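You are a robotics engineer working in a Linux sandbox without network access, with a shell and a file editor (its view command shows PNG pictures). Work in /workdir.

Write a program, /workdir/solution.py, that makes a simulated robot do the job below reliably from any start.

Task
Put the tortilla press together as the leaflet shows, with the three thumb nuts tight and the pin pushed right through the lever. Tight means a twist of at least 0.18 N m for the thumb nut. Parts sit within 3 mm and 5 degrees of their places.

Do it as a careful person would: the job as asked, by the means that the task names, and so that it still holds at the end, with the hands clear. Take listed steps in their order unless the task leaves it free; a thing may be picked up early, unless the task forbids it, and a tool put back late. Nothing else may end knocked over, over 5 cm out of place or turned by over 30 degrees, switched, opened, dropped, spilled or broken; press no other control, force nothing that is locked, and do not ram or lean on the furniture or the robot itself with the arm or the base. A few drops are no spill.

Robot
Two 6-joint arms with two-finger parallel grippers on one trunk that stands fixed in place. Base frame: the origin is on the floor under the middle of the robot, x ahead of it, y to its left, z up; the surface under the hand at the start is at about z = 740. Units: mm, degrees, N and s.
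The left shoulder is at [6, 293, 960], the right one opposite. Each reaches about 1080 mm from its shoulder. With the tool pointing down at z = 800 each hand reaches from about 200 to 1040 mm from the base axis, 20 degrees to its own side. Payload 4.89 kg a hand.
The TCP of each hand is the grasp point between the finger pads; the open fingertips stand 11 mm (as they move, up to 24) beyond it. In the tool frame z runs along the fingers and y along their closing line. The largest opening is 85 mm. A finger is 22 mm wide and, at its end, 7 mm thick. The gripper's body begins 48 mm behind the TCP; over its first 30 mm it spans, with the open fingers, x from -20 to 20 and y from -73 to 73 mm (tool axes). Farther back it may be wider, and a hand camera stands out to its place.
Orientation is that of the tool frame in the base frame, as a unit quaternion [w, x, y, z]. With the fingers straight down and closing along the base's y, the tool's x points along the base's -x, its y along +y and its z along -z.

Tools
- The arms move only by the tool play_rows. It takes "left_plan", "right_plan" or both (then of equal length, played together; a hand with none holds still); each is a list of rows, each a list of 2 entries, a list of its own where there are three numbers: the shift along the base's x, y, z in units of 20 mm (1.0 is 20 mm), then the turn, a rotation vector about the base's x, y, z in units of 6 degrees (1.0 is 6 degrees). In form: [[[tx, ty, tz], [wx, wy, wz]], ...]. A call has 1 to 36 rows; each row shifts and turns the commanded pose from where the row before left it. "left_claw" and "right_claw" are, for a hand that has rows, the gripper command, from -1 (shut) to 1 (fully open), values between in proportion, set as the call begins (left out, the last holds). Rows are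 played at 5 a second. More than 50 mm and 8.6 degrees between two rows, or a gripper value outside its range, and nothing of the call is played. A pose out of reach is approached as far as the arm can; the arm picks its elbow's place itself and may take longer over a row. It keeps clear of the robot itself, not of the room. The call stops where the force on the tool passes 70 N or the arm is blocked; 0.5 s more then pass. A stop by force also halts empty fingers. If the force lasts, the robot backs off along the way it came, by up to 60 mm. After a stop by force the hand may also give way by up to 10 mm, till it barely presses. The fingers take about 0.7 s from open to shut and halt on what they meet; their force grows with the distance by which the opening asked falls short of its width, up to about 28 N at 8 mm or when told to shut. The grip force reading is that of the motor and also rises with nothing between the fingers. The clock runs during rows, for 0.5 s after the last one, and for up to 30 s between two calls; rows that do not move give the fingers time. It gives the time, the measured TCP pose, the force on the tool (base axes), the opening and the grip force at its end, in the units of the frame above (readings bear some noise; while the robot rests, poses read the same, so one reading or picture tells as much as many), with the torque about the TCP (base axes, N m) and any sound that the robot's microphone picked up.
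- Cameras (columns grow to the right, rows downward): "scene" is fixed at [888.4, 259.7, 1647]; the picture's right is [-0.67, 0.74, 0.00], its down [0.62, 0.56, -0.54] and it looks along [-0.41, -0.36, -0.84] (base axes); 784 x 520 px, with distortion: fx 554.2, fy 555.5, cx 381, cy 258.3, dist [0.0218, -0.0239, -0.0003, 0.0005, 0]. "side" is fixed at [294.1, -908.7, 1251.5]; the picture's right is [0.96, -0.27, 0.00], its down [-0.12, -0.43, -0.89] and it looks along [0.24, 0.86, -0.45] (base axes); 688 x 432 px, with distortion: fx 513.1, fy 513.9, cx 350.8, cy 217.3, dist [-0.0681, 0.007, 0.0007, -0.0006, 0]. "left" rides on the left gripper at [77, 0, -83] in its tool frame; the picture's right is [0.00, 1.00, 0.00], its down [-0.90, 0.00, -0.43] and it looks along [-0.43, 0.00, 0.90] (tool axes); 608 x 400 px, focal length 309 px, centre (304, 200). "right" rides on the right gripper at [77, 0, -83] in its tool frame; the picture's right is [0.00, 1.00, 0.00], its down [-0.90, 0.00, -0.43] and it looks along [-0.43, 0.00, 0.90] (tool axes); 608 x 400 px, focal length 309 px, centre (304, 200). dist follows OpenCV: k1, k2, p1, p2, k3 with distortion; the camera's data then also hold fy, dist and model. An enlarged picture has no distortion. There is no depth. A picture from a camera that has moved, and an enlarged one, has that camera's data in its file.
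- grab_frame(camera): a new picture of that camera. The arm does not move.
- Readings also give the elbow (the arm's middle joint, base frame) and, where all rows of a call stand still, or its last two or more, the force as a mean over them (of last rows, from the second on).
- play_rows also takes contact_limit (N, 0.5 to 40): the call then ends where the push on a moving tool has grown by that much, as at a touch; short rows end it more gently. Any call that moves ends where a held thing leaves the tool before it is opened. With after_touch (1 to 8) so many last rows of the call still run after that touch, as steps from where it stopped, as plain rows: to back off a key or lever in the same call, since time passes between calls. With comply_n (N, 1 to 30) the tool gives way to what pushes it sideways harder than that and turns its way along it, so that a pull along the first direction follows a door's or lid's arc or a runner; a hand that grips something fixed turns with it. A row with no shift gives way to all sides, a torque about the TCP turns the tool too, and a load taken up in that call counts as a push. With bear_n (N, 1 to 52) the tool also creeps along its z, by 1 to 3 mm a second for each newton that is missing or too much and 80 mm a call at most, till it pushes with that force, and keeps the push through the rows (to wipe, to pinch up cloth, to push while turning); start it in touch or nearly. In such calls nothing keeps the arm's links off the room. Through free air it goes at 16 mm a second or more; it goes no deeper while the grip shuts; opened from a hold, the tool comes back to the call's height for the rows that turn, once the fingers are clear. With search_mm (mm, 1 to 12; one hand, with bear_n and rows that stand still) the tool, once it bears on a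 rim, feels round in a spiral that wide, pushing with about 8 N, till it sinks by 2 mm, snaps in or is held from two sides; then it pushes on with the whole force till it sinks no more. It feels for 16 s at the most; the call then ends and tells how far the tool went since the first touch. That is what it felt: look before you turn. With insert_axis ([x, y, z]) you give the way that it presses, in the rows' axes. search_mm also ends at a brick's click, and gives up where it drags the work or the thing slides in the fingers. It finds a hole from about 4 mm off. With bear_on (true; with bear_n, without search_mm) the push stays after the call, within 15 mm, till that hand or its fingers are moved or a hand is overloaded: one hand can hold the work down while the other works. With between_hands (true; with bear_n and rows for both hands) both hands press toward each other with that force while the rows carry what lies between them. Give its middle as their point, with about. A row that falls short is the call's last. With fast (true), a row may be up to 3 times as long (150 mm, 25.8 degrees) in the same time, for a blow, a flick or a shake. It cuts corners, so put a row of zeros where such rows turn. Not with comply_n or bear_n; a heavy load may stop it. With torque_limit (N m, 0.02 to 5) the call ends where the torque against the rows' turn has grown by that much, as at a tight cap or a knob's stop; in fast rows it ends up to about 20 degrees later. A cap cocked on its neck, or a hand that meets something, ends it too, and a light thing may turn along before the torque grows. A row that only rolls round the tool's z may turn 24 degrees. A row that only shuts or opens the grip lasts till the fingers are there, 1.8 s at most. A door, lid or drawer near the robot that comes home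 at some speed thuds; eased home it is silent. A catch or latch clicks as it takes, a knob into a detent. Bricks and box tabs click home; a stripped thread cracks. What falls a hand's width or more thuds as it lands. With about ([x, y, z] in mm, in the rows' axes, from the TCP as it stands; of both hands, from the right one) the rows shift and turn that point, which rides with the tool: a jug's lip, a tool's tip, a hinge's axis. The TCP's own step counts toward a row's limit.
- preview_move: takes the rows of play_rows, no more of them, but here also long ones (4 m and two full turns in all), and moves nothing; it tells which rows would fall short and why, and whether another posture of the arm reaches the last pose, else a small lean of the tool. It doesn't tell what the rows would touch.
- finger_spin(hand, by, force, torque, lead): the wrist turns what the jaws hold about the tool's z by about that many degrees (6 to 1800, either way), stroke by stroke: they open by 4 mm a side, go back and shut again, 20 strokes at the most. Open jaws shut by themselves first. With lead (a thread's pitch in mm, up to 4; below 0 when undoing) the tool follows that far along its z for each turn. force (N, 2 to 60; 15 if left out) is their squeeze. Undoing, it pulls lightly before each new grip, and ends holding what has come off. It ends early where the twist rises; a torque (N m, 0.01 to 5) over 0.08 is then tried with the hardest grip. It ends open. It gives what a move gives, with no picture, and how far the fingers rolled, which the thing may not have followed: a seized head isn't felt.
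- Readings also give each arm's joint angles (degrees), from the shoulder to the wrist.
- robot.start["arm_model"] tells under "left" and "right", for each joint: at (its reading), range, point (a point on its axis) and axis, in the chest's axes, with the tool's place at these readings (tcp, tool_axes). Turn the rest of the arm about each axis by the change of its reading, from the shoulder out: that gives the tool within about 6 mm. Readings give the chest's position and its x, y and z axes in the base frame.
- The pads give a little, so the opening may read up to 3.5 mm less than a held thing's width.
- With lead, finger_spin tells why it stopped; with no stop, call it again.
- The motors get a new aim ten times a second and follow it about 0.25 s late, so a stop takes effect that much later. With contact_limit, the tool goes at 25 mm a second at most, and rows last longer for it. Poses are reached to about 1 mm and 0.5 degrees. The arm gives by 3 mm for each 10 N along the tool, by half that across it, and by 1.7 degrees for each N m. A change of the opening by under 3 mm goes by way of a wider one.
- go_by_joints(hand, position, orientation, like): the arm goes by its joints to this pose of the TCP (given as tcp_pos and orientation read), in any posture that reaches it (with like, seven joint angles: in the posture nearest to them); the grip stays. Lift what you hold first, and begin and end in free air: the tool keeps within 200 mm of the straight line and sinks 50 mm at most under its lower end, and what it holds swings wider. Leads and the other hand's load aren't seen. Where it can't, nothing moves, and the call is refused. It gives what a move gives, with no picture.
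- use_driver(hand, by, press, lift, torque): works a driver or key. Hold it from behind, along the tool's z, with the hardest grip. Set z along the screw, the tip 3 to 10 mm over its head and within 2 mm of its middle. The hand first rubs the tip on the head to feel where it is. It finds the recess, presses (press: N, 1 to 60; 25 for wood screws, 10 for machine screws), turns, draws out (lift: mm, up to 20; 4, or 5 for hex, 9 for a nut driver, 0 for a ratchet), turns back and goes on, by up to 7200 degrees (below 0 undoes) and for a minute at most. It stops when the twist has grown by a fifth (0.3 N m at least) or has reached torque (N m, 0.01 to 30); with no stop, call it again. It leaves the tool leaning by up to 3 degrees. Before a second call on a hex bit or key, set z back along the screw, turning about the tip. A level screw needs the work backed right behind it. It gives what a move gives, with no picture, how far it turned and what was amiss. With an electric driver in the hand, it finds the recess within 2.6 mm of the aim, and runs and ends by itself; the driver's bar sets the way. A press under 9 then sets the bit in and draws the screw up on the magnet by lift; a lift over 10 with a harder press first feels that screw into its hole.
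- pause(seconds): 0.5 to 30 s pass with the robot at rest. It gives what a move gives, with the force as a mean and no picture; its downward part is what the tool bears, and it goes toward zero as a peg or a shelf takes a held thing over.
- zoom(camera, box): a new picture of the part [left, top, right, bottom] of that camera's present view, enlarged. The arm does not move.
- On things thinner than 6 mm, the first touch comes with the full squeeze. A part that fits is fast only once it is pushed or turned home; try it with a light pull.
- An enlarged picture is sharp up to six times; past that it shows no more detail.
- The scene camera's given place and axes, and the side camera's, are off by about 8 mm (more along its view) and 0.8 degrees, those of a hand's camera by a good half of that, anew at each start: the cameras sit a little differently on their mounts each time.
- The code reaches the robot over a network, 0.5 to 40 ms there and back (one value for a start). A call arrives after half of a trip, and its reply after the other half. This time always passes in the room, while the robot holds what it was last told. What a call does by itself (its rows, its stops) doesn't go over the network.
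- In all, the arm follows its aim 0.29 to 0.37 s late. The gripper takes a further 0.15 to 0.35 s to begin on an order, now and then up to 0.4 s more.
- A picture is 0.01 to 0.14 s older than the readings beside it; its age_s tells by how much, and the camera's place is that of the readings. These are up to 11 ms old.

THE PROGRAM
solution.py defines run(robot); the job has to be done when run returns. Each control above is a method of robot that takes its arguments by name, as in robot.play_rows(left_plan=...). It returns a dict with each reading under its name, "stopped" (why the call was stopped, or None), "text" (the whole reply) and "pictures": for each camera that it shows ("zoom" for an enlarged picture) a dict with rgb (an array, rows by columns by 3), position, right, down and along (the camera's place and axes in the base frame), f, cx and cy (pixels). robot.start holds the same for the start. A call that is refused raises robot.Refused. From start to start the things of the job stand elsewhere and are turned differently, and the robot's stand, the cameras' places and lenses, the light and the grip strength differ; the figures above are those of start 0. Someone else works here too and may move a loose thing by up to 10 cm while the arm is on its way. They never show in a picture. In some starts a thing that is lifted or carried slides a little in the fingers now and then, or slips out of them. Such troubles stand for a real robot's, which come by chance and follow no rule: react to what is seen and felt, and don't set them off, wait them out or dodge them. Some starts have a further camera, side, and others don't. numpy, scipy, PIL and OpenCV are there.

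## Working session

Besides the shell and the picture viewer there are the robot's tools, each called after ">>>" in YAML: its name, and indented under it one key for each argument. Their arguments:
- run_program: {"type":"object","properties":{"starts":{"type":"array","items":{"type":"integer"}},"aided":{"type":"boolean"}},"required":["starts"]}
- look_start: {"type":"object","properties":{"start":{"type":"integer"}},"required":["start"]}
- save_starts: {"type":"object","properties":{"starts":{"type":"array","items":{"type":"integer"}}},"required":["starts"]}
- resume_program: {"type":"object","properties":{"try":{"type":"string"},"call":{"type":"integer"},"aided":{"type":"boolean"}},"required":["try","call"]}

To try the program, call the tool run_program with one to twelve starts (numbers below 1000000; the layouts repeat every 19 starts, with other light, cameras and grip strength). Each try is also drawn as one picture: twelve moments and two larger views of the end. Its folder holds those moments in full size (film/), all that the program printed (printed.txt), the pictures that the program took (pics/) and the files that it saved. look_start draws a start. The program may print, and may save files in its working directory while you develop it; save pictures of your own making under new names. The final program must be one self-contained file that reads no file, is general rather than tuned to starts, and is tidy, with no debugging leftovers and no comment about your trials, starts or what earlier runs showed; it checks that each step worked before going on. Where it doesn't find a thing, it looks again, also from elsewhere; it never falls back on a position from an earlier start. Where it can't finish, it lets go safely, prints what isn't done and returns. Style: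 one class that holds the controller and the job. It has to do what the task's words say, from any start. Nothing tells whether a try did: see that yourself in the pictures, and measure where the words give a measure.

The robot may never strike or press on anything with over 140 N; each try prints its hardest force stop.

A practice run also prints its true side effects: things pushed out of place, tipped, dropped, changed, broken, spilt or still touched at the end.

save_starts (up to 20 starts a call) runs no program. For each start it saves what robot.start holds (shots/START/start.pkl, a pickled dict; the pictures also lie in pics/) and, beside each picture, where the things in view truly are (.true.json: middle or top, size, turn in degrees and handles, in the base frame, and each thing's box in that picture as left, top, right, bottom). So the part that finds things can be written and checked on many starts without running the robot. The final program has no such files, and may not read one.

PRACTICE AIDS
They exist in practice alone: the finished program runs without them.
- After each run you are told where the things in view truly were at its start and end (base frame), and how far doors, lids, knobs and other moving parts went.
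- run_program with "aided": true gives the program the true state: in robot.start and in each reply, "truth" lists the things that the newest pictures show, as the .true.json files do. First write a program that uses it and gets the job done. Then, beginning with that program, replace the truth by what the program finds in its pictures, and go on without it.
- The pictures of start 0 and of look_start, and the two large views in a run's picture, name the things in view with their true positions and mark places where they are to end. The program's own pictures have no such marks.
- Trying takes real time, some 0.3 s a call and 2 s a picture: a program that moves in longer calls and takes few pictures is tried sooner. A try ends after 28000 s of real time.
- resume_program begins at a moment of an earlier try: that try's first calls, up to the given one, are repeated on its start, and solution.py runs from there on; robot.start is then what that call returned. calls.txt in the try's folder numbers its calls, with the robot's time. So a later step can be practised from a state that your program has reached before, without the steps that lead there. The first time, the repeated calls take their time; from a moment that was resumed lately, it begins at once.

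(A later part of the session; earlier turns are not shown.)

```bash
cd /workdir && ls && wc -l src/*.py && cat mk.sh ed.py main_dev.py lg.sh && cat src/a_geom.py src/b_models.py
```

```text
ba.py
cal0.pkl
data
devlib.py
ds.py
dv.py
ed.py
exp1.py
exp2.py
exp3.py
exp3a.py
exp3b.py
exp4.py
exp5.py
geo.pkl
geo.py
geo2.py
lg.sh
m.py
main_dev.py
mk.sh
mont.py
o.py
pics
runs
shots
solution.py
src
src_old
start0
stub.py
t1.py
t10.py
t11.py
t12.py
t13.py
t14.py
t15.py
t16.out
t16.py
t17.out
t17.py
t18.py
t19.py
t2.py
t3.py
t4.py
t5.py
t6.py
t7.py
t8.py
t9.py
view
  201 src/a_geom.py
  109 src/b_models.py
  105 src/c_edges.py
  290 src/d_search.py
   47 src/e_room.py
   60 src/f_arm.py
   66 src/g_plan.py
  669 src/h_ctl.py
   32 src/x_dev.py
 1579 total
cat src/[a-h]_*.py src/x_dev.py "$@" > solution.py
def sub(f,a,b,n=1):
    s=open(f).read(); assert s.count(a)>=1,(f,a); assert n==0 or s.count(a)==n,(f,a,s.count(a)); open(f,'w').write(s.replace(a,b))
def block(f,a,b,new):
    s=open(f).read(); i=s.index(a); j=s.index(b,i+1) if b else len(s); open(f,'w').write(s[:i]+new+s[j:])
A,B,C,D,E_,F,G,H=['/workdir/src/'+n+'.py' for n in 'a_geom b_models c_edges d_search e_room f_arm g_plan h_ctl'.split()]
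def run(robot):
    try: PressBuilder(Counted(robot)).run()
    except Exception: log('CRASH',traceback.format_exc()[-900:])
    log('END cpu',time.process_time()-T0)
f=$(ls -d runs/$1* | head -1); grep -v "settled" $f/log.txt | sed 's/np.float64//g; s/  */ /g; s/stopped in row/row/; s/the force on the tool changed by as much as was asked.*now l[a-z]*/touch/; s/; the commanded pose is now the measured one//' | grep -v -E "${X:-NOTHING}" | cut -c1-${W:-170}
import functools
import itertools
from types import SimpleNamespace

import cv2
import numpy as np
from scipy.spatial.transform import Rotation

X, Y, Z = np.eye(3)


# ---------------------------------------------------------------- poses (4 x 4, mm)

def unit(v):
    return v / np.maximum(np.linalg.norm(v, axis=-1, keepdims=True), 1e-9)


def shift(*v):
    pose = np.eye(4)
    pose[:3, 3] = np.hstack(v)
    return pose


def turn(axis, degrees=1.0):
    pose = np.eye(4)
    pose[:3, :3] = Rotation.from_rotvec(np.multiply(axis, degrees), degrees=True).as_matrix()
    return pose


def turns(axis, count):
    return [turn(axis, 360 * k / count) for k in range(count)]


def frame(x, y, z, origin):
    pose = np.eye(4)
    pose[:3] = np.column_stack([x, y, z, origin])
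    return pose


def inv(pose):
    return np.linalg.inv(pose)


def carry(pose, points):
    return np.asarray(points, float) @ pose[:3, :3].T + pose[:3, 3]


def turn_between(a, b):
    """The rotation vector, in degrees and base axes, that turns pose a into pose b."""
    return Rotation.from_matrix(b[:3, :3] @ a[:3, :3].T).as_rotvec(degrees=True)


def nudge(pose, twist, centre):
    """The pose shifted by twist[:3] and turned about centre by twist[3:] degrees."""
    return shift(centre + twist[:3]) @ turn(twist[3:]) @ shift(-centre) @ pose


def turn_onto(a, b):
    """The least turn that lays the direction a along b."""
    return frame(*Rotation.align_vectors([b], [a])[0].as_matrix().T, np.zeros(3))


def heading(v):
    return np.degrees(np.arctan2(v[1], v[0]))


def wrap(degrees):
    return (degrees + 180.0) % 360.0 - 180.0


def lean(v):
    """The angle of unit vectors from straight up."""
    return np.degrees(np.arccos(np.clip(v[..., 2], -1, 1)))


# ---------------------------------------------------------------- shapes

def prism(outline, axis, low, high, paint):
    """A convex outline in the two other coordinates, drawn out along one coordinate axis."""
    outline = np.asarray(outline, float)
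    ends = [np.insert(outline, axis, at, axis=1) for at in (low, high)]
    corners = np.vstack(ends)
    nexts = [np.roll(end, -1, axis=0) for end in ends]
    sides = unit(np.cross(nexts[0] - ends[0], np.eye(3)[axis]))
    sides *= np.sign(np.sum(sides * (ends[0] - corners.mean(0)), axis=1))[:, None]
    normals = np.vstack([sides, -np.eye(3)[axis], np.eye(3)[axis]])
    edges = [*zip(ends[0], nexts[0]), *zip(ends[1], nexts[1]), *zip(*ends)]
    return SimpleNamespace(corners=corners, normals=normals, offsets=(corners @ normals.T).max(0),
                           edges=edges, paint=paint, round=None)


def box(xs, ys, zs, paint):
    return prism([(xs[0], ys[0]), (xs[1], ys[0]), (xs[1], ys[1]), (xs[0], ys[1])], 2, *zs, paint)


def rod(axis, at, low, high, radii, paint, rims=()):
    """A cylinder or cone along a coordinate axis; rims lists the ends (0, 1) that show an edge."""
    radii = np.broadcast_to(np.asarray(radii, float), 2)
    along = np.eye(3)[axis]
    centres = np.array([np.insert(np.asarray(at, float), axis, v) for v in (low, high)])
    angles = np.arange(12) * np.pi / 6
    spokes = np.insert(np.column_stack([np.cos(angles), np.sin(angles)]), axis, 0, axis=1)
    corners = np.vstack([c + r * spokes for c, r in zip(centres, radii)])
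    normals = np.vstack([unit(spokes + along * (radii[0] - radii[1]) / (high - low)), -along, along])
    offsets = (corners @ normals.T).max(0)
    offsets[:12] -= 0.05 * radii.max()
    edges = [e for end in rims for e in ring(axis, at, (low, high)[end], radii[end])]
    return SimpleNamespace(corners=corners, normals=normals, offsets=offsets, edges=edges,
                           paint=paint, round=(centres, radii))


def ring(axis, at, level, radius):
    count = 16 if radius < 6 else 32
    angles = np.arange(count + 1) * 2 * np.pi / count
    flat = np.add(at, radius / np.cos(np.pi / count) * np.column_stack([np.cos(angles), np.sin(angles)]))
    points = np.insert(flat, axis, level, axis=1)
    return list(zip(points[:-1], points[1:]))


def depth_in(solids, points):
    """How deep each point lies in the solids; below zero, about how far it is from them."""
    return np.max([(s.offsets - points @ s.normals.T).min(-1) for s in solids], axis=0)


def shape(solids, holes=(), spacing=2.5, **traits):
    """A thing's model: its solids, and points with directions on every edge that can show.

    Its traits: mark, its telling paint; same, the turns that leave it as it is; twins, those that
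    nearly do; ups, the ways up in which it can rest; perches, the heights over the table at which it
    may lie; rights, the lean from which it still falls upright; grips, each a point, a closing line,
    a width, and how far beyond the point the fingertips may go.
    """
    points, tangents, line = [], [], []
    edges = [e for s in solids for e in s.edges]
    for k, (a, b) in enumerate([*edges, *itertools.chain(*holes)]):
        length = np.linalg.norm(b - a)
        count = max(1, int(length / (spacing * max(1, length / 100))))
        on_edge = a + (b - a) * (np.arange(count)[:, None] + 0.5) / count
        tangent = (b - a) / length
        if k < len(edges) and length > 3:
            u = unit(np.cross(tangent, [0.31, 0.53, 0.79]))
            angles = (np.arange(48) + 0.37) * np.pi / 24
            around = 0.4 * (np.outer(np.cos(angles), u) + np.outer(np.sin(angles), np.cross(tangent, u)))
            filled = (depth_in(solids, on_edge[:, None] + around) > 0).mean(1)
            on_edge = on_edge[(np.abs(filled - 0.5) > 0.03) & (filled < 0.9)]
        points.extend(on_edge)
        tangents.extend([tangent] * len(on_edge))
        line.extend([k] * len(on_edge))
    corners = np.vstack([s.corners for s in solids])
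    points = np.reshape(points, (-1, 3))
    traits = {"same": [np.eye(4)], "twins": [], "ups": [Z], "perches": (0, 8), "grips": [], "rights": 60, **traits}
    return SimpleNamespace(solids=solids, points=points, tangents=np.reshape(tangents, (-1, 3)),
                           line=np.array(line, int), corners=corners, outline=np.vstack([corners, points]),
                           middle=(corners.min(0) + corners.max(0)) / 2, size=np.ptp(corners, axis=0).max(), **traits)


def joined(pieces):
    """One model made of several, each given with its pose in their common frame."""
    solids = []
    for model, pose in pieces:
        for s in model.solids:
            normals = s.normals @ pose[:3, :3].T
            solids.append(SimpleNamespace(normals=normals, offsets=s.offsets + normals @ pose[:3, 3],
                                          round=s.round and (carry(pose, s.round[0]), s.round[1])))
    points = np.vstack([carry(pose, model.points) for model, pose in pieces])
    return SimpleNamespace(solids=solids, points=points, middle=points.mean(0),
                           tangents=np.vstack([model.tangents @ pose[:3, :3].T for model, pose in pieces]),
                           line=np.concatenate([model.line + 2000 * k for k, (model, _) in enumerate(pieces)]))


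def hidden(solids, eye, points):
    """Whether a solid stands between the eye and each point."""
    result = np.zeros(len(points), bool)
    for s in solids:
        room = s.offsets - 0.15 - s.normals @ eye
        rate = (points - eye) @ s.normals.T
        at = room / np.where(np.abs(rate) < 1e-9, 1e-9, rate)
        enter = np.where(rate <= -1e-9, at, 0).max(1)
        leave = np.where(rate > -1e-9, at, 1).min(1)
        result |= enter < np.minimum(leave, 1)
    return result


def visible_edges(model, eye):
    """Points and directions of the edges and round outlines that an eye in the part's frame sees."""
    points, tangents, line = [model.points], [model.tangents], [model.line]
    for k, s in enumerate(model.solids):
        if s.round is not None:
            (a, b), radii = s.round
            side = unit(np.cross(b - a, eye - a))
            count = max(2, int(np.linalg.norm(b - a) / 2))
            share = (np.arange(count)[:, None] + 0.5) / count
            for sign in (-1, 1):
                p, q = a + sign * radii[0] * side, b + sign * radii[1] * side
                points.append(p + (q - p) * share)
                tangents.append(np.tile(unit(q - p), (count, 1)))
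                line.append(np.full(count, 1000 + 2 * k + (sign > 0)))
    points, tangents, line = np.vstack(points), np.vstack(tangents), np.concatenate(line)
    seen = ~hidden(model.solids, eye, points)
    return points[seen], tangents[seen], line[seen]


# ---------------------------------------------------------------- the parts
# The press's frame: x runs from the fork to the hinge, z up, the origin under the base's middle.

def base_shape():
    solids = [box((-132.4, 132.4), (-85, 85), (0, 25), "dark"),
              prism([(76.5, 25), (86.7, 25), (86.7, 38.3), (84.2, 40.8), (76.5, 40.8)], 1, -55, 55, "dark"),
              box((86.7, 96), (-55, 55), (25, 30.5), "dark"),
              prism([(96, 25), (131.4, 25), (131.4, 40.8), (98.5, 40.8), (96, 38.3)], 1, -55, 55, "dark"),
              rod(2, (114.5, 0), 40.8, 66.2, 2.95, "steel", [1])]
    for side in (-1, 1):
        solids += [rod(2, (114.5, 34.1 * side), 40.8, 47, 3, "steel"),
                   rod(2, (-111, 60.2 * side), 25, 49.7, 2.95, "steel", [1])]
    return shape(solids, mark="dark", perches=(0,))


def plate_shape():
    ridge = [(-59.3, 18.5), (59.3, 18.5), (59.3, 37.6), (23.9, 52.6), (-23.9, 52.6), (-59.3, 37.6)]
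    ear = [(75.5, 0), (108.2, 0), (112.2, 4), (112.2, 14.5), (108.2, 18.5), (75.5, 18.5)]
    return shape([box((-75, 75.5), (-75.6, 75.6), (0, 18.5), "light"), prism(ridge, 0, -2.3, 27.5, "dark"),
                  prism(ear, 1, -75.6, -56.6, "light"), prism(ear, 1, 56.6, 75.6, "light"),
                  rod(1, (103.2, 10), -56.6, 56.6, 4, "steel")],
                 mark="dark", perches=(0, 8, 25), grips=[((12.6, 0, 36), X, 30, (12, 7))])


def block_shape():
    holes = [ring(2, (10.45, y), z, 3.95) for y in (-34.1, 0, 34.1) for z in (-6, 6)]
    return shape([box((-27.5, 27.5), (-48, 48), (-6, 6), "dark")], holes, mark="dark", same=turns(X, 2),
                 twins=[turn(Z, 180)], ups=[Z, Z, Z, X, Y],
                 grips=[((0, 0, 0), X, 55, (3.7, 2)), ((15, 0, 0), Z, 12, (8,)), ((-15, 0, 0), Z, 12, (8,))])


def fork_shape():
    solids = [box((-17, 17), (-76, 76), (0, 11.6), "dark"), box((-17, 17), (-24, 24), (11.6, 51.8), "dark"),
              box((-17, 17), (-24, -12), (51.8, 80), "dark"), box((-17, 17), (12, 24), (51.8, 80), "dark")]
    holes = [ring(2, (0, y), z, 4) for y in (-60.3, 60.3) for z in (0, 11.6)]
    holes += [ring(1, (0, 64.3), y, 4.7) for y in (-24, -12, 12, 24)]
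    return shape(solids, holes, mark="dark", same=turns(Z, 2), ups=[Z, Z, X, unit(X + Z), unit(4 * Y - 3 * Z), -Z],
                 rights=24, grips=[((0, 0, 54), Y, 48, (8, 3)), ((0, 0, 38), X, 34, (10, 4))])


def lever_shape():
    solids = [box((-123, 59), (-10.9, 10.9), (-10.9, 10.9), "light"), rod(0, (0, 0), 59, 72, 8.1, "red"),
              rod(0, (0, 0), 72, 104, (8.1, 10.7), "red"), rod(0, (0, 0), 104, 116, 10.7, "red"),
              rod(0, (0, 0), 116, 123.5, (10.7, 5), "red", [1])]
    holes = [ring(1, (-112, 0), y, 4.8) for y in (-10.9, 10.9)]
    return shape(solids, holes, mark="red", same=turns(X, 2), twins=[turn(X, 90)], ups=[Z, Y],
                 grips=[((x, 0, 0), way, 22, (7, 4)) for x in (-5, 25, -35) for way in (Y, Z)])


def pin_shape():
    return shape([rod(0, (0, 0), -19.5, 0, 9.4, "black", [0, 1]), rod(0, (0, 0), 0, 51.7, 4, "steel"),
                  rod(0, (0, 0), 51.7, 58.4, (4, 1.9), "steel", [1])],
                 spacing=1.5, mark="black", same=turns(X, 24), ups=[Z, Z, Z, X], perches=(0, 8, 17),
                 grips=[((-13.5, 0, 0), Y, 19, (8, 6, 4))])


def nut_shape():
    angles = np.arange(49) * np.pi / 24
    outline = (13.3 + 0.55 * np.cos(12 * angles))[:, None] * np.column_stack([np.cos(angles), np.sin(angles)])
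    rims = [np.insert(outline, 2, z, axis=1) for z in (-3.5, 8.5)]
    return shape([rod(2, (0, 0), -3.5, 8.5, 13.6, "brass"), rod(2, (0, 0), -8.5, -3.5, 8, "brass", [0])],
                 [list(zip(rim, rim[1:])) for rim in rims] + [ring(2, (0, 0), z, 3.3) for z in (-8.5, 8.5)],
                 mark="brass", same=turns(Z, 12), twins=[shift(0, 0, 5) @ turn(X, 180)], ups=[Z, -Z, X],
                 rights=24, grips=[((0, 0, 2.5), turn(Z, 15)[:3, 0], 27, (8, 5.5, 3, 1))])


def board_shape(width):
    return shape([box((-160, 160), (-width / 2, width / 2), (0, 8), "pale")], mark="pale", same=turns(Z, 2), perches=(0,))


NUTS = ("first nut", "second nut", "third nut")
LOOSE = ("plate", "lever", "fork", "block", *NUTS, "pin")
BOARDS = ("wide board", "narrow board")
PARTS = {"base": base_shape(), "plate": plate_shape(), "block": block_shape(), "fork": fork_shape(),
         "lever": lever_shape(), "pin": pin_shape(), **dict.fromkeys(NUTS, nut_shape()),
         "wide board": board_shape(230), "narrow board": board_shape(210),
         "pin's rest": shape([box((3, 45), (-9, 9), (-20, -4.5), "pale")]),
         "leaflet": shape([prism([(0, 0), (40, 0), (136, 265), (135, 265)], 1, -210, 210, "grey")], mark="grey")}


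# ---------------------------------------------------------------- the hand

CAMERA = frame(Y, unit(np.array([-0.9027, 0, -0.4303])), unit(np.array([-0.4303, 0, 0.9027])), (77, 0, -83))
DOWN = turn(Y, 180)


def tip_reach(gap):
    """How far the fingertips stand beyond the TCP at this opening."""
    return np.sqrt(57.5 ** 2 - (gap / 2 - 5.7) ** 2) - 33


@functools.cache
def hand_shape(gap):
    """The gripper, its camera and the wrist in the tool's frame, at an opening in whole mm."""
    pad, tip = gap / 2, tip_reach(gap)
    out, back = 64 + 0.09 * gap, -63 - 0.3 * gap
    solids = [box((-20, 20), (-42, 42), (-100, -48), "black"), box((-40, 40), (-40, 40), (-200, -100), "black"),
              box((-56, -29), (-18, 18), (-124, -83), "black")]
    for outline, width in (([(pad, tip), (pad + 7.5, tip), (pad + 7.5, tip - 7), (pad, tip - 7)], 11),
                           ([(pad, tip - 6), (pad + 13.5, tip - 6), (pad + 13.5, tip - 39), (pad, tip - 39)], 11),
                           ([(pad, tip - 37), (pad + 14, tip - 37), (pad + 32, tip - 46), (out, back),
                             (out - 4, back - 8), (8, -90)], 14),
                           ([(pad, tip - 42), (pad + 14, tip - 42), (20, -80), (7, -85)], 18)):
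        solids += [prism(np.multiply(outline, (side, 1)), 0, -width, width, "black") for side in (-1, 1)]
    seen = list(solids)
    solids += [box((40, 102), (-16, 16), (-126, -82), "black"), box((-62, 62), (-62, 62), (-310, -190), "black")]
    return shape(solids, spacing=4, in_view=seen)
```

```bash
cd /workdir && cat src/c_edges.py src/d_search.py
```

```text
# ---------------------------------------------------------------- pictures

def make_view(picture, mount=np.eye(4)):
    """A picture with its camera's pose; mount corrects the camera's place on the hand."""
    axes = Rotation.from_matrix(np.column_stack([picture[k] for k in ("right", "down", "along")]))
    told = frame(*axes.as_matrix().T, picture["position"])
    return SimpleNamespace(rgb=cv2.GaussianBlur(picture["rgb"].astype(np.float32), (0, 0), 0.7), told=told,
                           pose=told @ mount, f=picture["f"], centre=np.array([picture["cx"], picture["cy"]]) - 0.5,
                           blockers=[])


def project(view, points):
    local = (points - view.pose[:3, 3]) @ view.pose[:3, :3]
    return view.f * local[..., :2] / np.maximum(local[..., 2:], 1.0) + view.centre


def sample(image, pixels):
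    flat = pixels.reshape(len(pixels), -1, 2).astype(np.float32)
    values = cv2.remap(image, flat, None, cv2.INTER_LINEAR, borderMode=cv2.BORDER_REPLICATE)
    return values.reshape(pixels.shape[:-1] + image.shape[2:])


def inside(view, pixels, margin=0):
    return np.all((pixels >= margin) & (pixels <= np.array(view.rgb.shape[1::-1]) - 1 - margin), axis=-1)


def match_edges(model, pose, view, reach, others=()):
    """Seeks the picture's edge across each visible model edge, up to reach mm away.

    Gives the model points, the way across each edge, the miss along it in mm, and a weight.
    """
    eye = view.pose[:3, 3]
    points, tangents, line = visible_edges(model, carry(inv(pose), eye))
    points, tangents = carry(pose, points), tangents @ pose[:3, :3].T
    keep = inside(view, project(view, points), 3) & ((points - eye) @ view.pose[:3, 2] > 20)
    keep &= np.abs(np.sum(tangents * unit(points - eye), axis=1)) < 0.97
    for solids, at in [*view.blockers, *others]:
        back = inv(at)
        keep[keep] = ~hidden(solids, carry(back, eye), carry(back, points[keep]))
    points, tangents, line = points[keep], tangents[keep], line[keep]
    if len(points) < 6:
        return None
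    across = unit(np.cross(points - eye, tangents))
    pixels = project(view, points)
    along = unit(project(view, points + tangents) - pixels)
    normal = along[:, ::-1] * [-1, 1]
    scale = np.sum((project(view, points + across) - pixels) * normal, axis=1)
    normal, scale = normal * np.sign(scale)[:, None], np.abs(scale)
    half = int(np.ceil(max(2.0, reach * np.median(scale))))
    steps = np.arange(-half - 2, half + 3)
    spots = (pixels[:, None, None] + steps[:, None, None] * normal[:, None, None]
             + np.array([-1.5, 0, 1.5])[:, None] * along[:, None, None])
    colours = sample(view.rgb, spots).mean(2)
    slope = np.linalg.norm(colours[:, 2:] - colours[:, :-2], axis=2)
    contrast = slope / (np.linalg.norm(colours[:, 1:-1], axis=2) + 40)
    peak = (slope[:, 1:-1] >= slope[:, :-2]) & (slope[:, 1:-1] > slope[:, 2:])
    merit = peak * np.tanh(contrast[:, 1:-1] / 0.12) * np.exp(-1.2 * (steps[2:-2] / half) ** 2)
    best, rows = merit.argmax(1), np.arange(len(points))
    left, top, right = (slope[rows, best + k] for k in range(3))
    offset = steps[best + 2] + np.clip(0.5 * (right - left) / np.maximum(2 * top - left - right, 1e-6), -0.5, 0.5)
    weight = peak[rows, best] * np.clip((contrast[rows, best + 1] - 0.015) / 0.06, 0, 1)
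    return SimpleNamespace(points=points, across=across, miss=offset / scale, weight=weight, scale=scale, line=line)


def edge_equations(match, centre, reach):
    """The normal equations for a twist about centre that brings the model onto the matched edges."""
    rows = np.hstack([match.across, np.radians(np.cross(match.points - centre, match.across))])
    spread = 0.12 + 0.4 / match.scale
    weight = match.weight / spread ** 2 / (1 + (match.miss / np.maximum(0.3 * reach, spread)) ** 2) ** 2
    weight /= np.maximum(1, np.bincount(match.line)[match.line] / 8) ** 0.5
    return rows.T @ (rows * weight[:, None]), rows.T @ (weight * match.miss)


def stiffness(spreads, axes=np.eye(3)):
    """How firmly a pose is believed, from its spreads along (mm) and about (degrees) these axes."""
    both = np.kron(np.eye(2), axes)
    return both @ np.diag(1 / np.square(spreads, dtype=float)) @ both.T


def twist_between(a, b, point):
    """The twist about a point of the part that leads from its pose a to its pose b."""
    return np.r_[carry(b, point) - carry(a, point), turn_between(a, b)]


def fit(model, guess, views, reaches, belief, others=(), start=None):
    """Draws the model onto the pictures' edges, seeking them less far away in each round."""
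    pose = guess if start is None else start
    for reach in reaches:
        centre = carry(pose, model.middle)
        left, right = belief.copy(), belief @ twist_between(pose, guess, model.middle)
        for view in views:
            match = match_edges(model, pose, view, reach, others)
            if match:
                terms = edge_equations(match, centre, reach)
                left, right = left + terms[0], right + terms[1]
        pose = nudge(pose, np.linalg.solve(left, right), centre)
    return pose


def support(model, pose, views, others=()):
    """The share of the model's visible edges that the pictures bear out."""
    matches = [m for m in (match_edges(model, pose, view, 2.0, others) for view in views) if m]
    good = sum(np.sum(m.weight * np.exp(-0.5 * (m.miss / (0.35 + 0.5 / m.scale)) ** 2)) for m in matches)
    return good / (sum(len(m.miss) for m in matches) + 10)

# ---------------------------------------------------------------- finding parts

PAINTS = ("dark", "light", "pale", "red", "brass", "black", "grey")
EDGE_SPOTS, FACE_SPOTS = 48, 32


def grey_cast(rgb):
    """The colour that grey things take in this picture, against green."""
    colours = rgb[::4, ::4].reshape(-1, 3).astype(float)
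    colours = colours[(colours.min(1) > 50) & (colours.max(1) < 245)]
    ratios, cast = np.log(colours / colours[:, 1:2]), np.zeros(3)
    for width in (0.15, 0.12, 0.1, 0.08, 0.06, 0.05, 0.05, 0.04, 0.04):
        weight = np.exp(-0.5 * np.sum((ratios - cast) ** 2, axis=1) / width ** 2)
        cast = weight @ ratios / (weight.sum() + 1e-9)
    return np.exp(cast)


def band(values, low, high, soft):
    return np.clip(np.minimum(values - low, high - values) / soft + 0.5, 0, 1)


def paint_maps(rgb, cast):
    """For each paint, how well each pixel's colour suits it."""
    hue, sat, value = cv2.split(cv2.cvtColor((rgb / cast / 255).astype(np.float32), cv2.COLOR_RGB2HSV))
    hue = wrap(hue)
    glare = band(rgb[..., 1], 232, 300, 20)
    maps = {"dark": band(hue, 5, 24, 5) * band(sat, 0.24, 2, 0.12),
            "light": band(hue, 22, 38 + 12 * band(rgb[..., 0], 240, 300, 20), 5) * band(sat, 0.22, 2, 0.1),
            "pale": np.maximum(band(hue, 34, 70, 5) * band(sat, 0.12, 0.58, 0.08), glare),
            "red": band(hue, -20, 6, 5) * band(sat, 0.45, 2, 0.15),
            "brass": np.maximum(band(hue, 31, 75, 5) * band(sat + 0.012 * np.maximum(hue - 45, 0), 0.64, 2, 0.12),
                                0.5 * glare),
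            "black": band(value, -1, 0.28, 0.14) * band(sat * value, -1, 0.06, 0.04),
            "grey": band(sat, -1, 0.14, 0.08) * band(value, 0.15, 2, 0.1)}
    return np.dstack([maps[paint] for paint in PAINTS]).astype(np.float32)


def edge_distances(rgb):
    """For each of eight directions, each pixel's distance from an edge that runs that way."""
    light = np.log(rgb + 25)
    dx, dy = (cv2.Sobel(light, cv2.CV_32F, *order) * 250 for order in ((1, 0), (0, 1)))
    edges = cv2.Canny(dx.astype(np.int16), dy.astype(np.int16), 45, 80, L2gradient=True) > 0
    doubled = np.arctan2(2 * (dx * dy).sum(2), (dx * dx - dy * dy).sum(2))
    layers = [~(edges & (np.cos(doubled - k * np.pi / 4) < -0.7)) for k in range(8)]
    return np.dstack([cv2.distanceTransform(layer.astype(np.uint8), cv2.DIST_L2, 3) for layer in layers])


def silhouette(view, solids, pose, grow=0):
    mask = np.zeros(view.rgb.shape[:2], np.uint8)
    for solid in solids:
        corners = carry(pose, solid.corners)
        if ((corners - view.pose[:3, 3]) @ view.pose[:3, 2]).min() > 5:
            cv2.fillConvexPoly(mask, cv2.convexHull(project(view, corners).round().astype(np.int32)), 1)
    return cv2.dilate(mask, np.ones((2 * grow + 1,) * 2, np.uint8)) > 0


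def study(view):
    """Adds to a view what the search reads: paints, edges, and where the fingers leave it free."""
    if not hasattr(view, "paints"):
        view.paints, view.edges = paint_maps(view.rgb, view.cast), edge_distances(view.rgb).clip(0, 99)
        view.free = ~silhouette(view, *view.blockers[0], 3)
        view.free[[0, -1]] = view.free[:, [0, -1]] = False
    return view


@functools.cache
def aspects(name):
    """For each side from which a part can be seen: spots on its edges, next to them, and on its faces."""
    model, chance = PARTS[name], np.random.default_rng(0)
    inner, paints = [], []
    solids = [s for s in model.solids if s.paint in PAINTS]
    for s in solids:
        low, high = s.corners.min(0), s.corners.max(0)
        points = chance.uniform(low, high, (int(np.sort(high - low)[1:].prod() / 25) + 30, 3))
        points = points[depth_in([s], points) > min(2, 0.2 * (high - low).min())]
        inner.extend(points)
        paints.extend([PAINTS.index(s.paint)] * len(points))
    order = np.concatenate([chance.permutation(np.flatnonzero(np.equal(paints, p)))[:120] for p in set(paints)])
    inner, paints = np.array(inner)[order], np.array(paints)[order]
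    spots = np.zeros((7, 7, 7, 2 * EDGE_SPOTS + FACE_SPOTS, 3), np.float32)
    wanted = np.zeros((7, 7, 7, FACE_SPOTS), int)
    for side in itertools.product(range(-3, 4), repeat=3):
        if 2.1 < np.linalg.norm(side) < 3.9:
            eye = model.middle + 350 * unit(np.array(side, float))
            points, tangents, _ = visible_edges(model, eye)
            edge = np.linspace(0, len(points) - 1, EDGE_SPOTS).astype(int)
            seen = np.ones(len(inner), bool)
            for p in set(paints):
                seen[paints == p] = ~hidden([s for s in solids if s.paint != PAINTS[p]], eye, inner[paints == p])
            face = np.flatnonzero(seen)[np.linspace(0, seen.sum() - 1, FACE_SPOTS).astype(int)]
            spots[side] = np.vstack([points[edge], points[edge] + tangents[edge], inner[face]])
            wanted[side] = paints[face]
    return spots, wanted, inner[paints == PAINTS.index(model.mark)]


def look_up(view, pixels):
    """The rows and columns of these pixels, held within the picture."""
    height, width = view.free.shape
    return (np.clip(pixels[..., 1] + 0.5, 0, height - 1).astype(int),
            np.clip(pixels[..., 0] + 0.5, 0, width - 1).astype(int))


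def likeness(name, poses, views, slack):
    """How well each of many poses explains the views' edges, to within slack mm, and their colours."""
    if len(poses) > 1000:
        return np.concatenate([likeness(name, poses[k:k + 1000], views, slack) for k in range(0, len(poses), 1000)])
    spots, wanted, _ = aspects(name)
    sums, counts = np.zeros((2, len(poses))), np.zeros((2, len(poses)))
    for view in views:
        local = (inv(view.pose) @ poses).astype(np.float32)
        middles = local[:, :3, :3] @ PARTS[name].middle + local[:, :3, 3]
        near = inside(view, project(view, carry(view.pose, middles)), -60) & (middles[:, 2] > 40)
        local, middles = local[near], middles[near]
        sides = tuple(np.round(-3 * unit(np.einsum("nji,nj->ni", local[:, :3, :3], middles))).astype(int).T)
        points = spots[sides] @ local[:, :3, :3].transpose(0, 2, 1) + local[:, None, :3, 3]
        pixels = points[..., :2] * (view.f / np.maximum(points[..., 2:], 1)) + view.centre.astype(np.float32)
        edge, ahead, face = np.split(pixels, [EDGE_SPOTS, 2 * EDGE_SPOTS], axis=1)
        way = np.round(np.arctan2(*(ahead - edge).T[::-1]).T * 8 / np.pi).astype(int) % 8
        edge, face = look_up(view, edge), look_up(view, face)
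        fits = 1 / (1 + (view.edges[*edge, way] / (0.8 + slack * view.f / middles[:, 2:])) ** 2)
        for k, (values, free) in enumerate(((fits, view.free[edge]), (view.paints[*face, wanted[sides]], view.free[face]))):
            sums[k, near] += (values * free).mean(1)
            counts[k, near] += free.mean(1)
    edges, colours = (sums + 0.02) / (counts + 0.1)
    return edges * (0.25 + 0.75 * colours)


def scatter(poses, point, spreads, chance, axes=np.eye(3)):
    """The poses, each shifted and turned about a point of the part by chance."""
    twists = chance.normal(size=(len(poses), 2, 3)) * np.reshape(spreads, (2, 3)) @ axes.T
    result = poses.copy()
    result[:, :3, :3] = Rotation.from_rotvec(twists[:, 1], degrees=True).as_matrix() @ poses[:, :3, :3]
    result[:, :3, 3] += twists[:, 0] + (poses[:, :3, :3] - result[:, :3, :3]) @ point
    return result


def apart(model, poses, pose):
    """How far each of the poses puts the part from where pose puts it, its symmetries allowed for."""
    probes = np.hstack([model.middle + np.diag(np.ptp(model.corners, axis=0)) / 2 * s for s in (-1, 1)]).reshape(-1, 3)
    placed = probes @ poses[..., :3, :3].swapaxes(-1, -2) + poses[..., None, :3, 3]
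    return np.min([np.linalg.norm(placed - carry(pose @ same, probes), axis=-1).max(-1) for same in model.same], axis=0)


def best_of(model, poses, merits, count, spacing):
    """The best poses that differ from each other by more than spacing."""
    poses, chosen = poses[np.argsort(-merits)[:40 * count]], []
    while len(poses) and len(chosen) < count:
        chosen.append(poses[0])
        poses = poses[apart(model, poses, poses[0]) > spacing]
    return np.array(chosen)


def climb(name, poses, views, spreads, counts, axes=np.eye(3)):
    """Improves the best of the poses by ever finer random trials; counts tells how many go on each time."""
    model, chance = PARTS[name], np.random.default_rng(0)
    slack = float(np.clip(model.size / 30, 1.5, 5))
    poses = best_of(model, poses, likeness(name, poses, views, slack), counts[0], 2.5 * slack)
    for count, fineness in zip(counts[1:], np.geomspace(1, 0.2, len(counts) - 1)):
        for _ in range(2):
            trials = scatter(np.repeat(poses, 40, axis=0), model.middle, np.multiply(spreads, fineness), chance, axes)
            trials[::40] = poses
            merits = likeness(name, trials, views, slack * fineness).reshape(-1, 40)
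            poses = trials.reshape(-1, 40, 4, 4)[np.arange(len(poses)), merits.argmax(1)]
        poses = best_of(model, poses, merits.max(1), count, slack)
    return poses


def paint_seen(views, paint, points):
    """How well each point has this paint in the views that show it."""
    total, count = np.zeros(len(points)), np.zeros(len(points))
    for view in views:
        at = look_up(view, project(view, points))
        total += view.paints[*at, PAINTS.index(paint)] * view.free[at]
        count += view.free[at]
    return total / np.maximum(count, 1)


def resting_poses(name, places, count):
    """Poses in which the thing rests with its mark over one of the places; a part may also lean."""
    model, chance = PARTS[name], np.random.default_rng(0)
    upright = np.array([turn_onto(up, Z)[:3, :3] for up in model.ups])
    leaning = chance.normal(size=(count, 3)) * [15, 15, 0] * (chance.random((count, 1)) < 0.3) * (name in LOOSE)
    spins = Rotation.from_rotvec(np.outer(chance.uniform(-np.pi, np.pi, count), Z))
    axes = (spins * Rotation.from_rotvec(leaning, degrees=True)).as_matrix()
    axes = axes @ upright[chance.integers(len(upright), size=count)]
    marks, places = chance.choice(aspects(name)[2], count), chance.choice(places, count)
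    poses = np.tile(np.eye(4), (count, 1, 1))
    poses[:, :3, :3] = axes
    poses[:, :3, 3] = places - np.einsum("nij,nj->ni", axes, marks)
    poses[:, 2, 3] = places[:, 2] - (axes[:, 2] @ model.corners.T).min(1)
    return poses


def merit(name, pose, views, others=()):
    """How well one fitted pose is borne out, from 0 to 1."""
    return float(np.sqrt(likeness(name, pose[None], views, 0.8)[0] * support(PARTS[name], pose, views, others)))


def mark_at(name, poses):
    """Where the middle of the thing's telling paint is, in one pose or in many."""
    return poses[..., :3, :3] @ aspects(name)[2].mean(0) + poses[..., :3, 3]


def crowded(name, poses, others):
    """Which of the poses would put the thing's mark into the bulk of another thing."""
    result = np.zeros(len(poses), bool)
    for solids, at in others:
        bulk = [s for s in solids if s.paint != "steel"]
        result |= depth_in(bulk, carry(inv(at), mark_at(name, poses))) > -1.5
    return result


def best_fits(name, poses, views, others):
    """The best of these poses, fitted to the views, each with its merit, best first."""
    model = PARTS[name]
    tilt = 300 / model.size
    spreads = np.array([model.size / 30, model.size / 30, 2.5, tilt + 3, tilt + 3, tilt + 5])
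    if name not in LOOSE:
        spreads[2:5] = 0.01
    poses = poses[~crowded(name, poses, others)]
    if not len(poses):
        return []
    poses = np.array([fit(model, pose, views, (3, 2, 1.5, 1), stiffness(spreads), others)
                      for pose in climb(name, poses, views, spreads, (50, 20, 10, 6, 5))])
    fits = [(merit(name, pose, views, others), pose) for pose in poses[~crowded(name, poses, others)]]
    return sorted(fits, key=lambda found: -found[0])


def search(name, views, places, others=()):
    """The thing's likeliest poses with their merits, best first. places are points on what it may rest on."""
    model = PARTS[name]
    height = min(np.median(aspects(name)[2][:, 2]) - model.corners[:, 2].min(), 40)
    weight = paint_seen(views, model.mark, places + height * Z) ** 4 + 1e-9
    for solids, pose in others:
        weight[depth_in(solids, carry(inv(pose), places + max(height, 9) * Z)) > -4] = 1e-12
    places = np.random.default_rng(0).choice(places, 4000, p=weight / weight.sum())
    return best_fits(name, resting_poses(name, places, 6000 * len(model.ups)), views, others)


def refine(name, guess, views, spreads, others=(), axes=np.eye(3), starts=6, pivot=None):
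    """The best fit of the part near a guess that may be off by about these spreads, turned about pivot."""
    model, belief = PARTS[name], stiffness(spreads, axes)
    pivot = model.middle if pivot is None else pivot
    poses = scatter(np.tile(guess, (100 * starts, 1, 1)), pivot, spreads, np.random.default_rng(0), axes)
    poses = climb(name, poses, views, np.divide(spreads, 2), (starts, starts // 2, 2, 2), axes)
    fits = [fit(model, guess, views, (3, 2, 1.5, 1, 1), belief, others, start) for start in (guess, *poses)]
    return max(fits, key=lambda pose: merit(name, pose, views, others))


def tidy(name, pose):
    """The same pose, told with the part's top as near to up as it goes, and level if it nearly is."""
    model = PARTS[name]
    if name == "pin" and abs(pose[2, 0]) < 0.9:
        across = unit(np.cross(Z, pose[:3, 0]))
        pose = frame(pose[:3, 0], across, np.cross(pose[:3, 0], across), pose[:3, 3])
    pose = max((pose @ same for same in model.same), key=lambda other: other[2, 2])
    if np.radians(lean(pose[:3, 2])) * model.size < 2:
        middle = carry(pose, model.middle)
        pose = shift(middle) @ turn_onto(pose[:3, 2], Z) @ shift(-middle) @ pose
    return pose


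def fit_mount(guess, views):
    """Fits the base and the camera's place on the hand together, from views all round the base."""
    model, pose, mount = PARTS["base"], guess, np.eye(4)
    belief = stiffness([20, 20, 5, 0.01, 0.01, 5])
    alone = [inv(view.pose) @ refine("base", guess, [view], [7, 7, 7, 0.5, 0.5, 1]) for view in views]
    for step, reach in enumerate((1.5, 1.5, 4, 3, 3, 2, 2, 1.5, 1, 1, 1)):
        centre = carry(pose, model.middle)
        left, right = np.zeros((12, 12)), np.zeros(12)
        left[:6, :6], left[6:, 6:] = belief, stiffness([4, 4, 9, 0.6, 0.6, 0.6])
        right[:6] = belief @ twist_between(pose, guess, model.middle)
        for view, seen in zip(views, alone):
            view.pose = view.told @ mount
            at = view.pose @ seen if step < 2 else pose
            match = match_edges(model, at, view, reach)
            if match:
                axes = view.pose[:3, :3]
                camera = np.kron(np.eye(2), axes)
                camera[:3, 3:] = np.radians(np.cross(axes.T, centre - view.pose[:3, 3]).T)
                both = np.hstack([np.eye(6), -camera])
                firm, pull = edge_equations(match, centre, reach)
                left += both.T @ firm @ both
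                right += both.T @ (pull + firm @ twist_between(pose, at, model.middle))
        change = np.linalg.solve(left, right)
        pose, mount = nudge(pose, change[:6], centre), mount @ shift(change[6:9]) @ turn(change[9:])
    for view in views:
        view.pose = view.told @ mount
    return pose, mount
```

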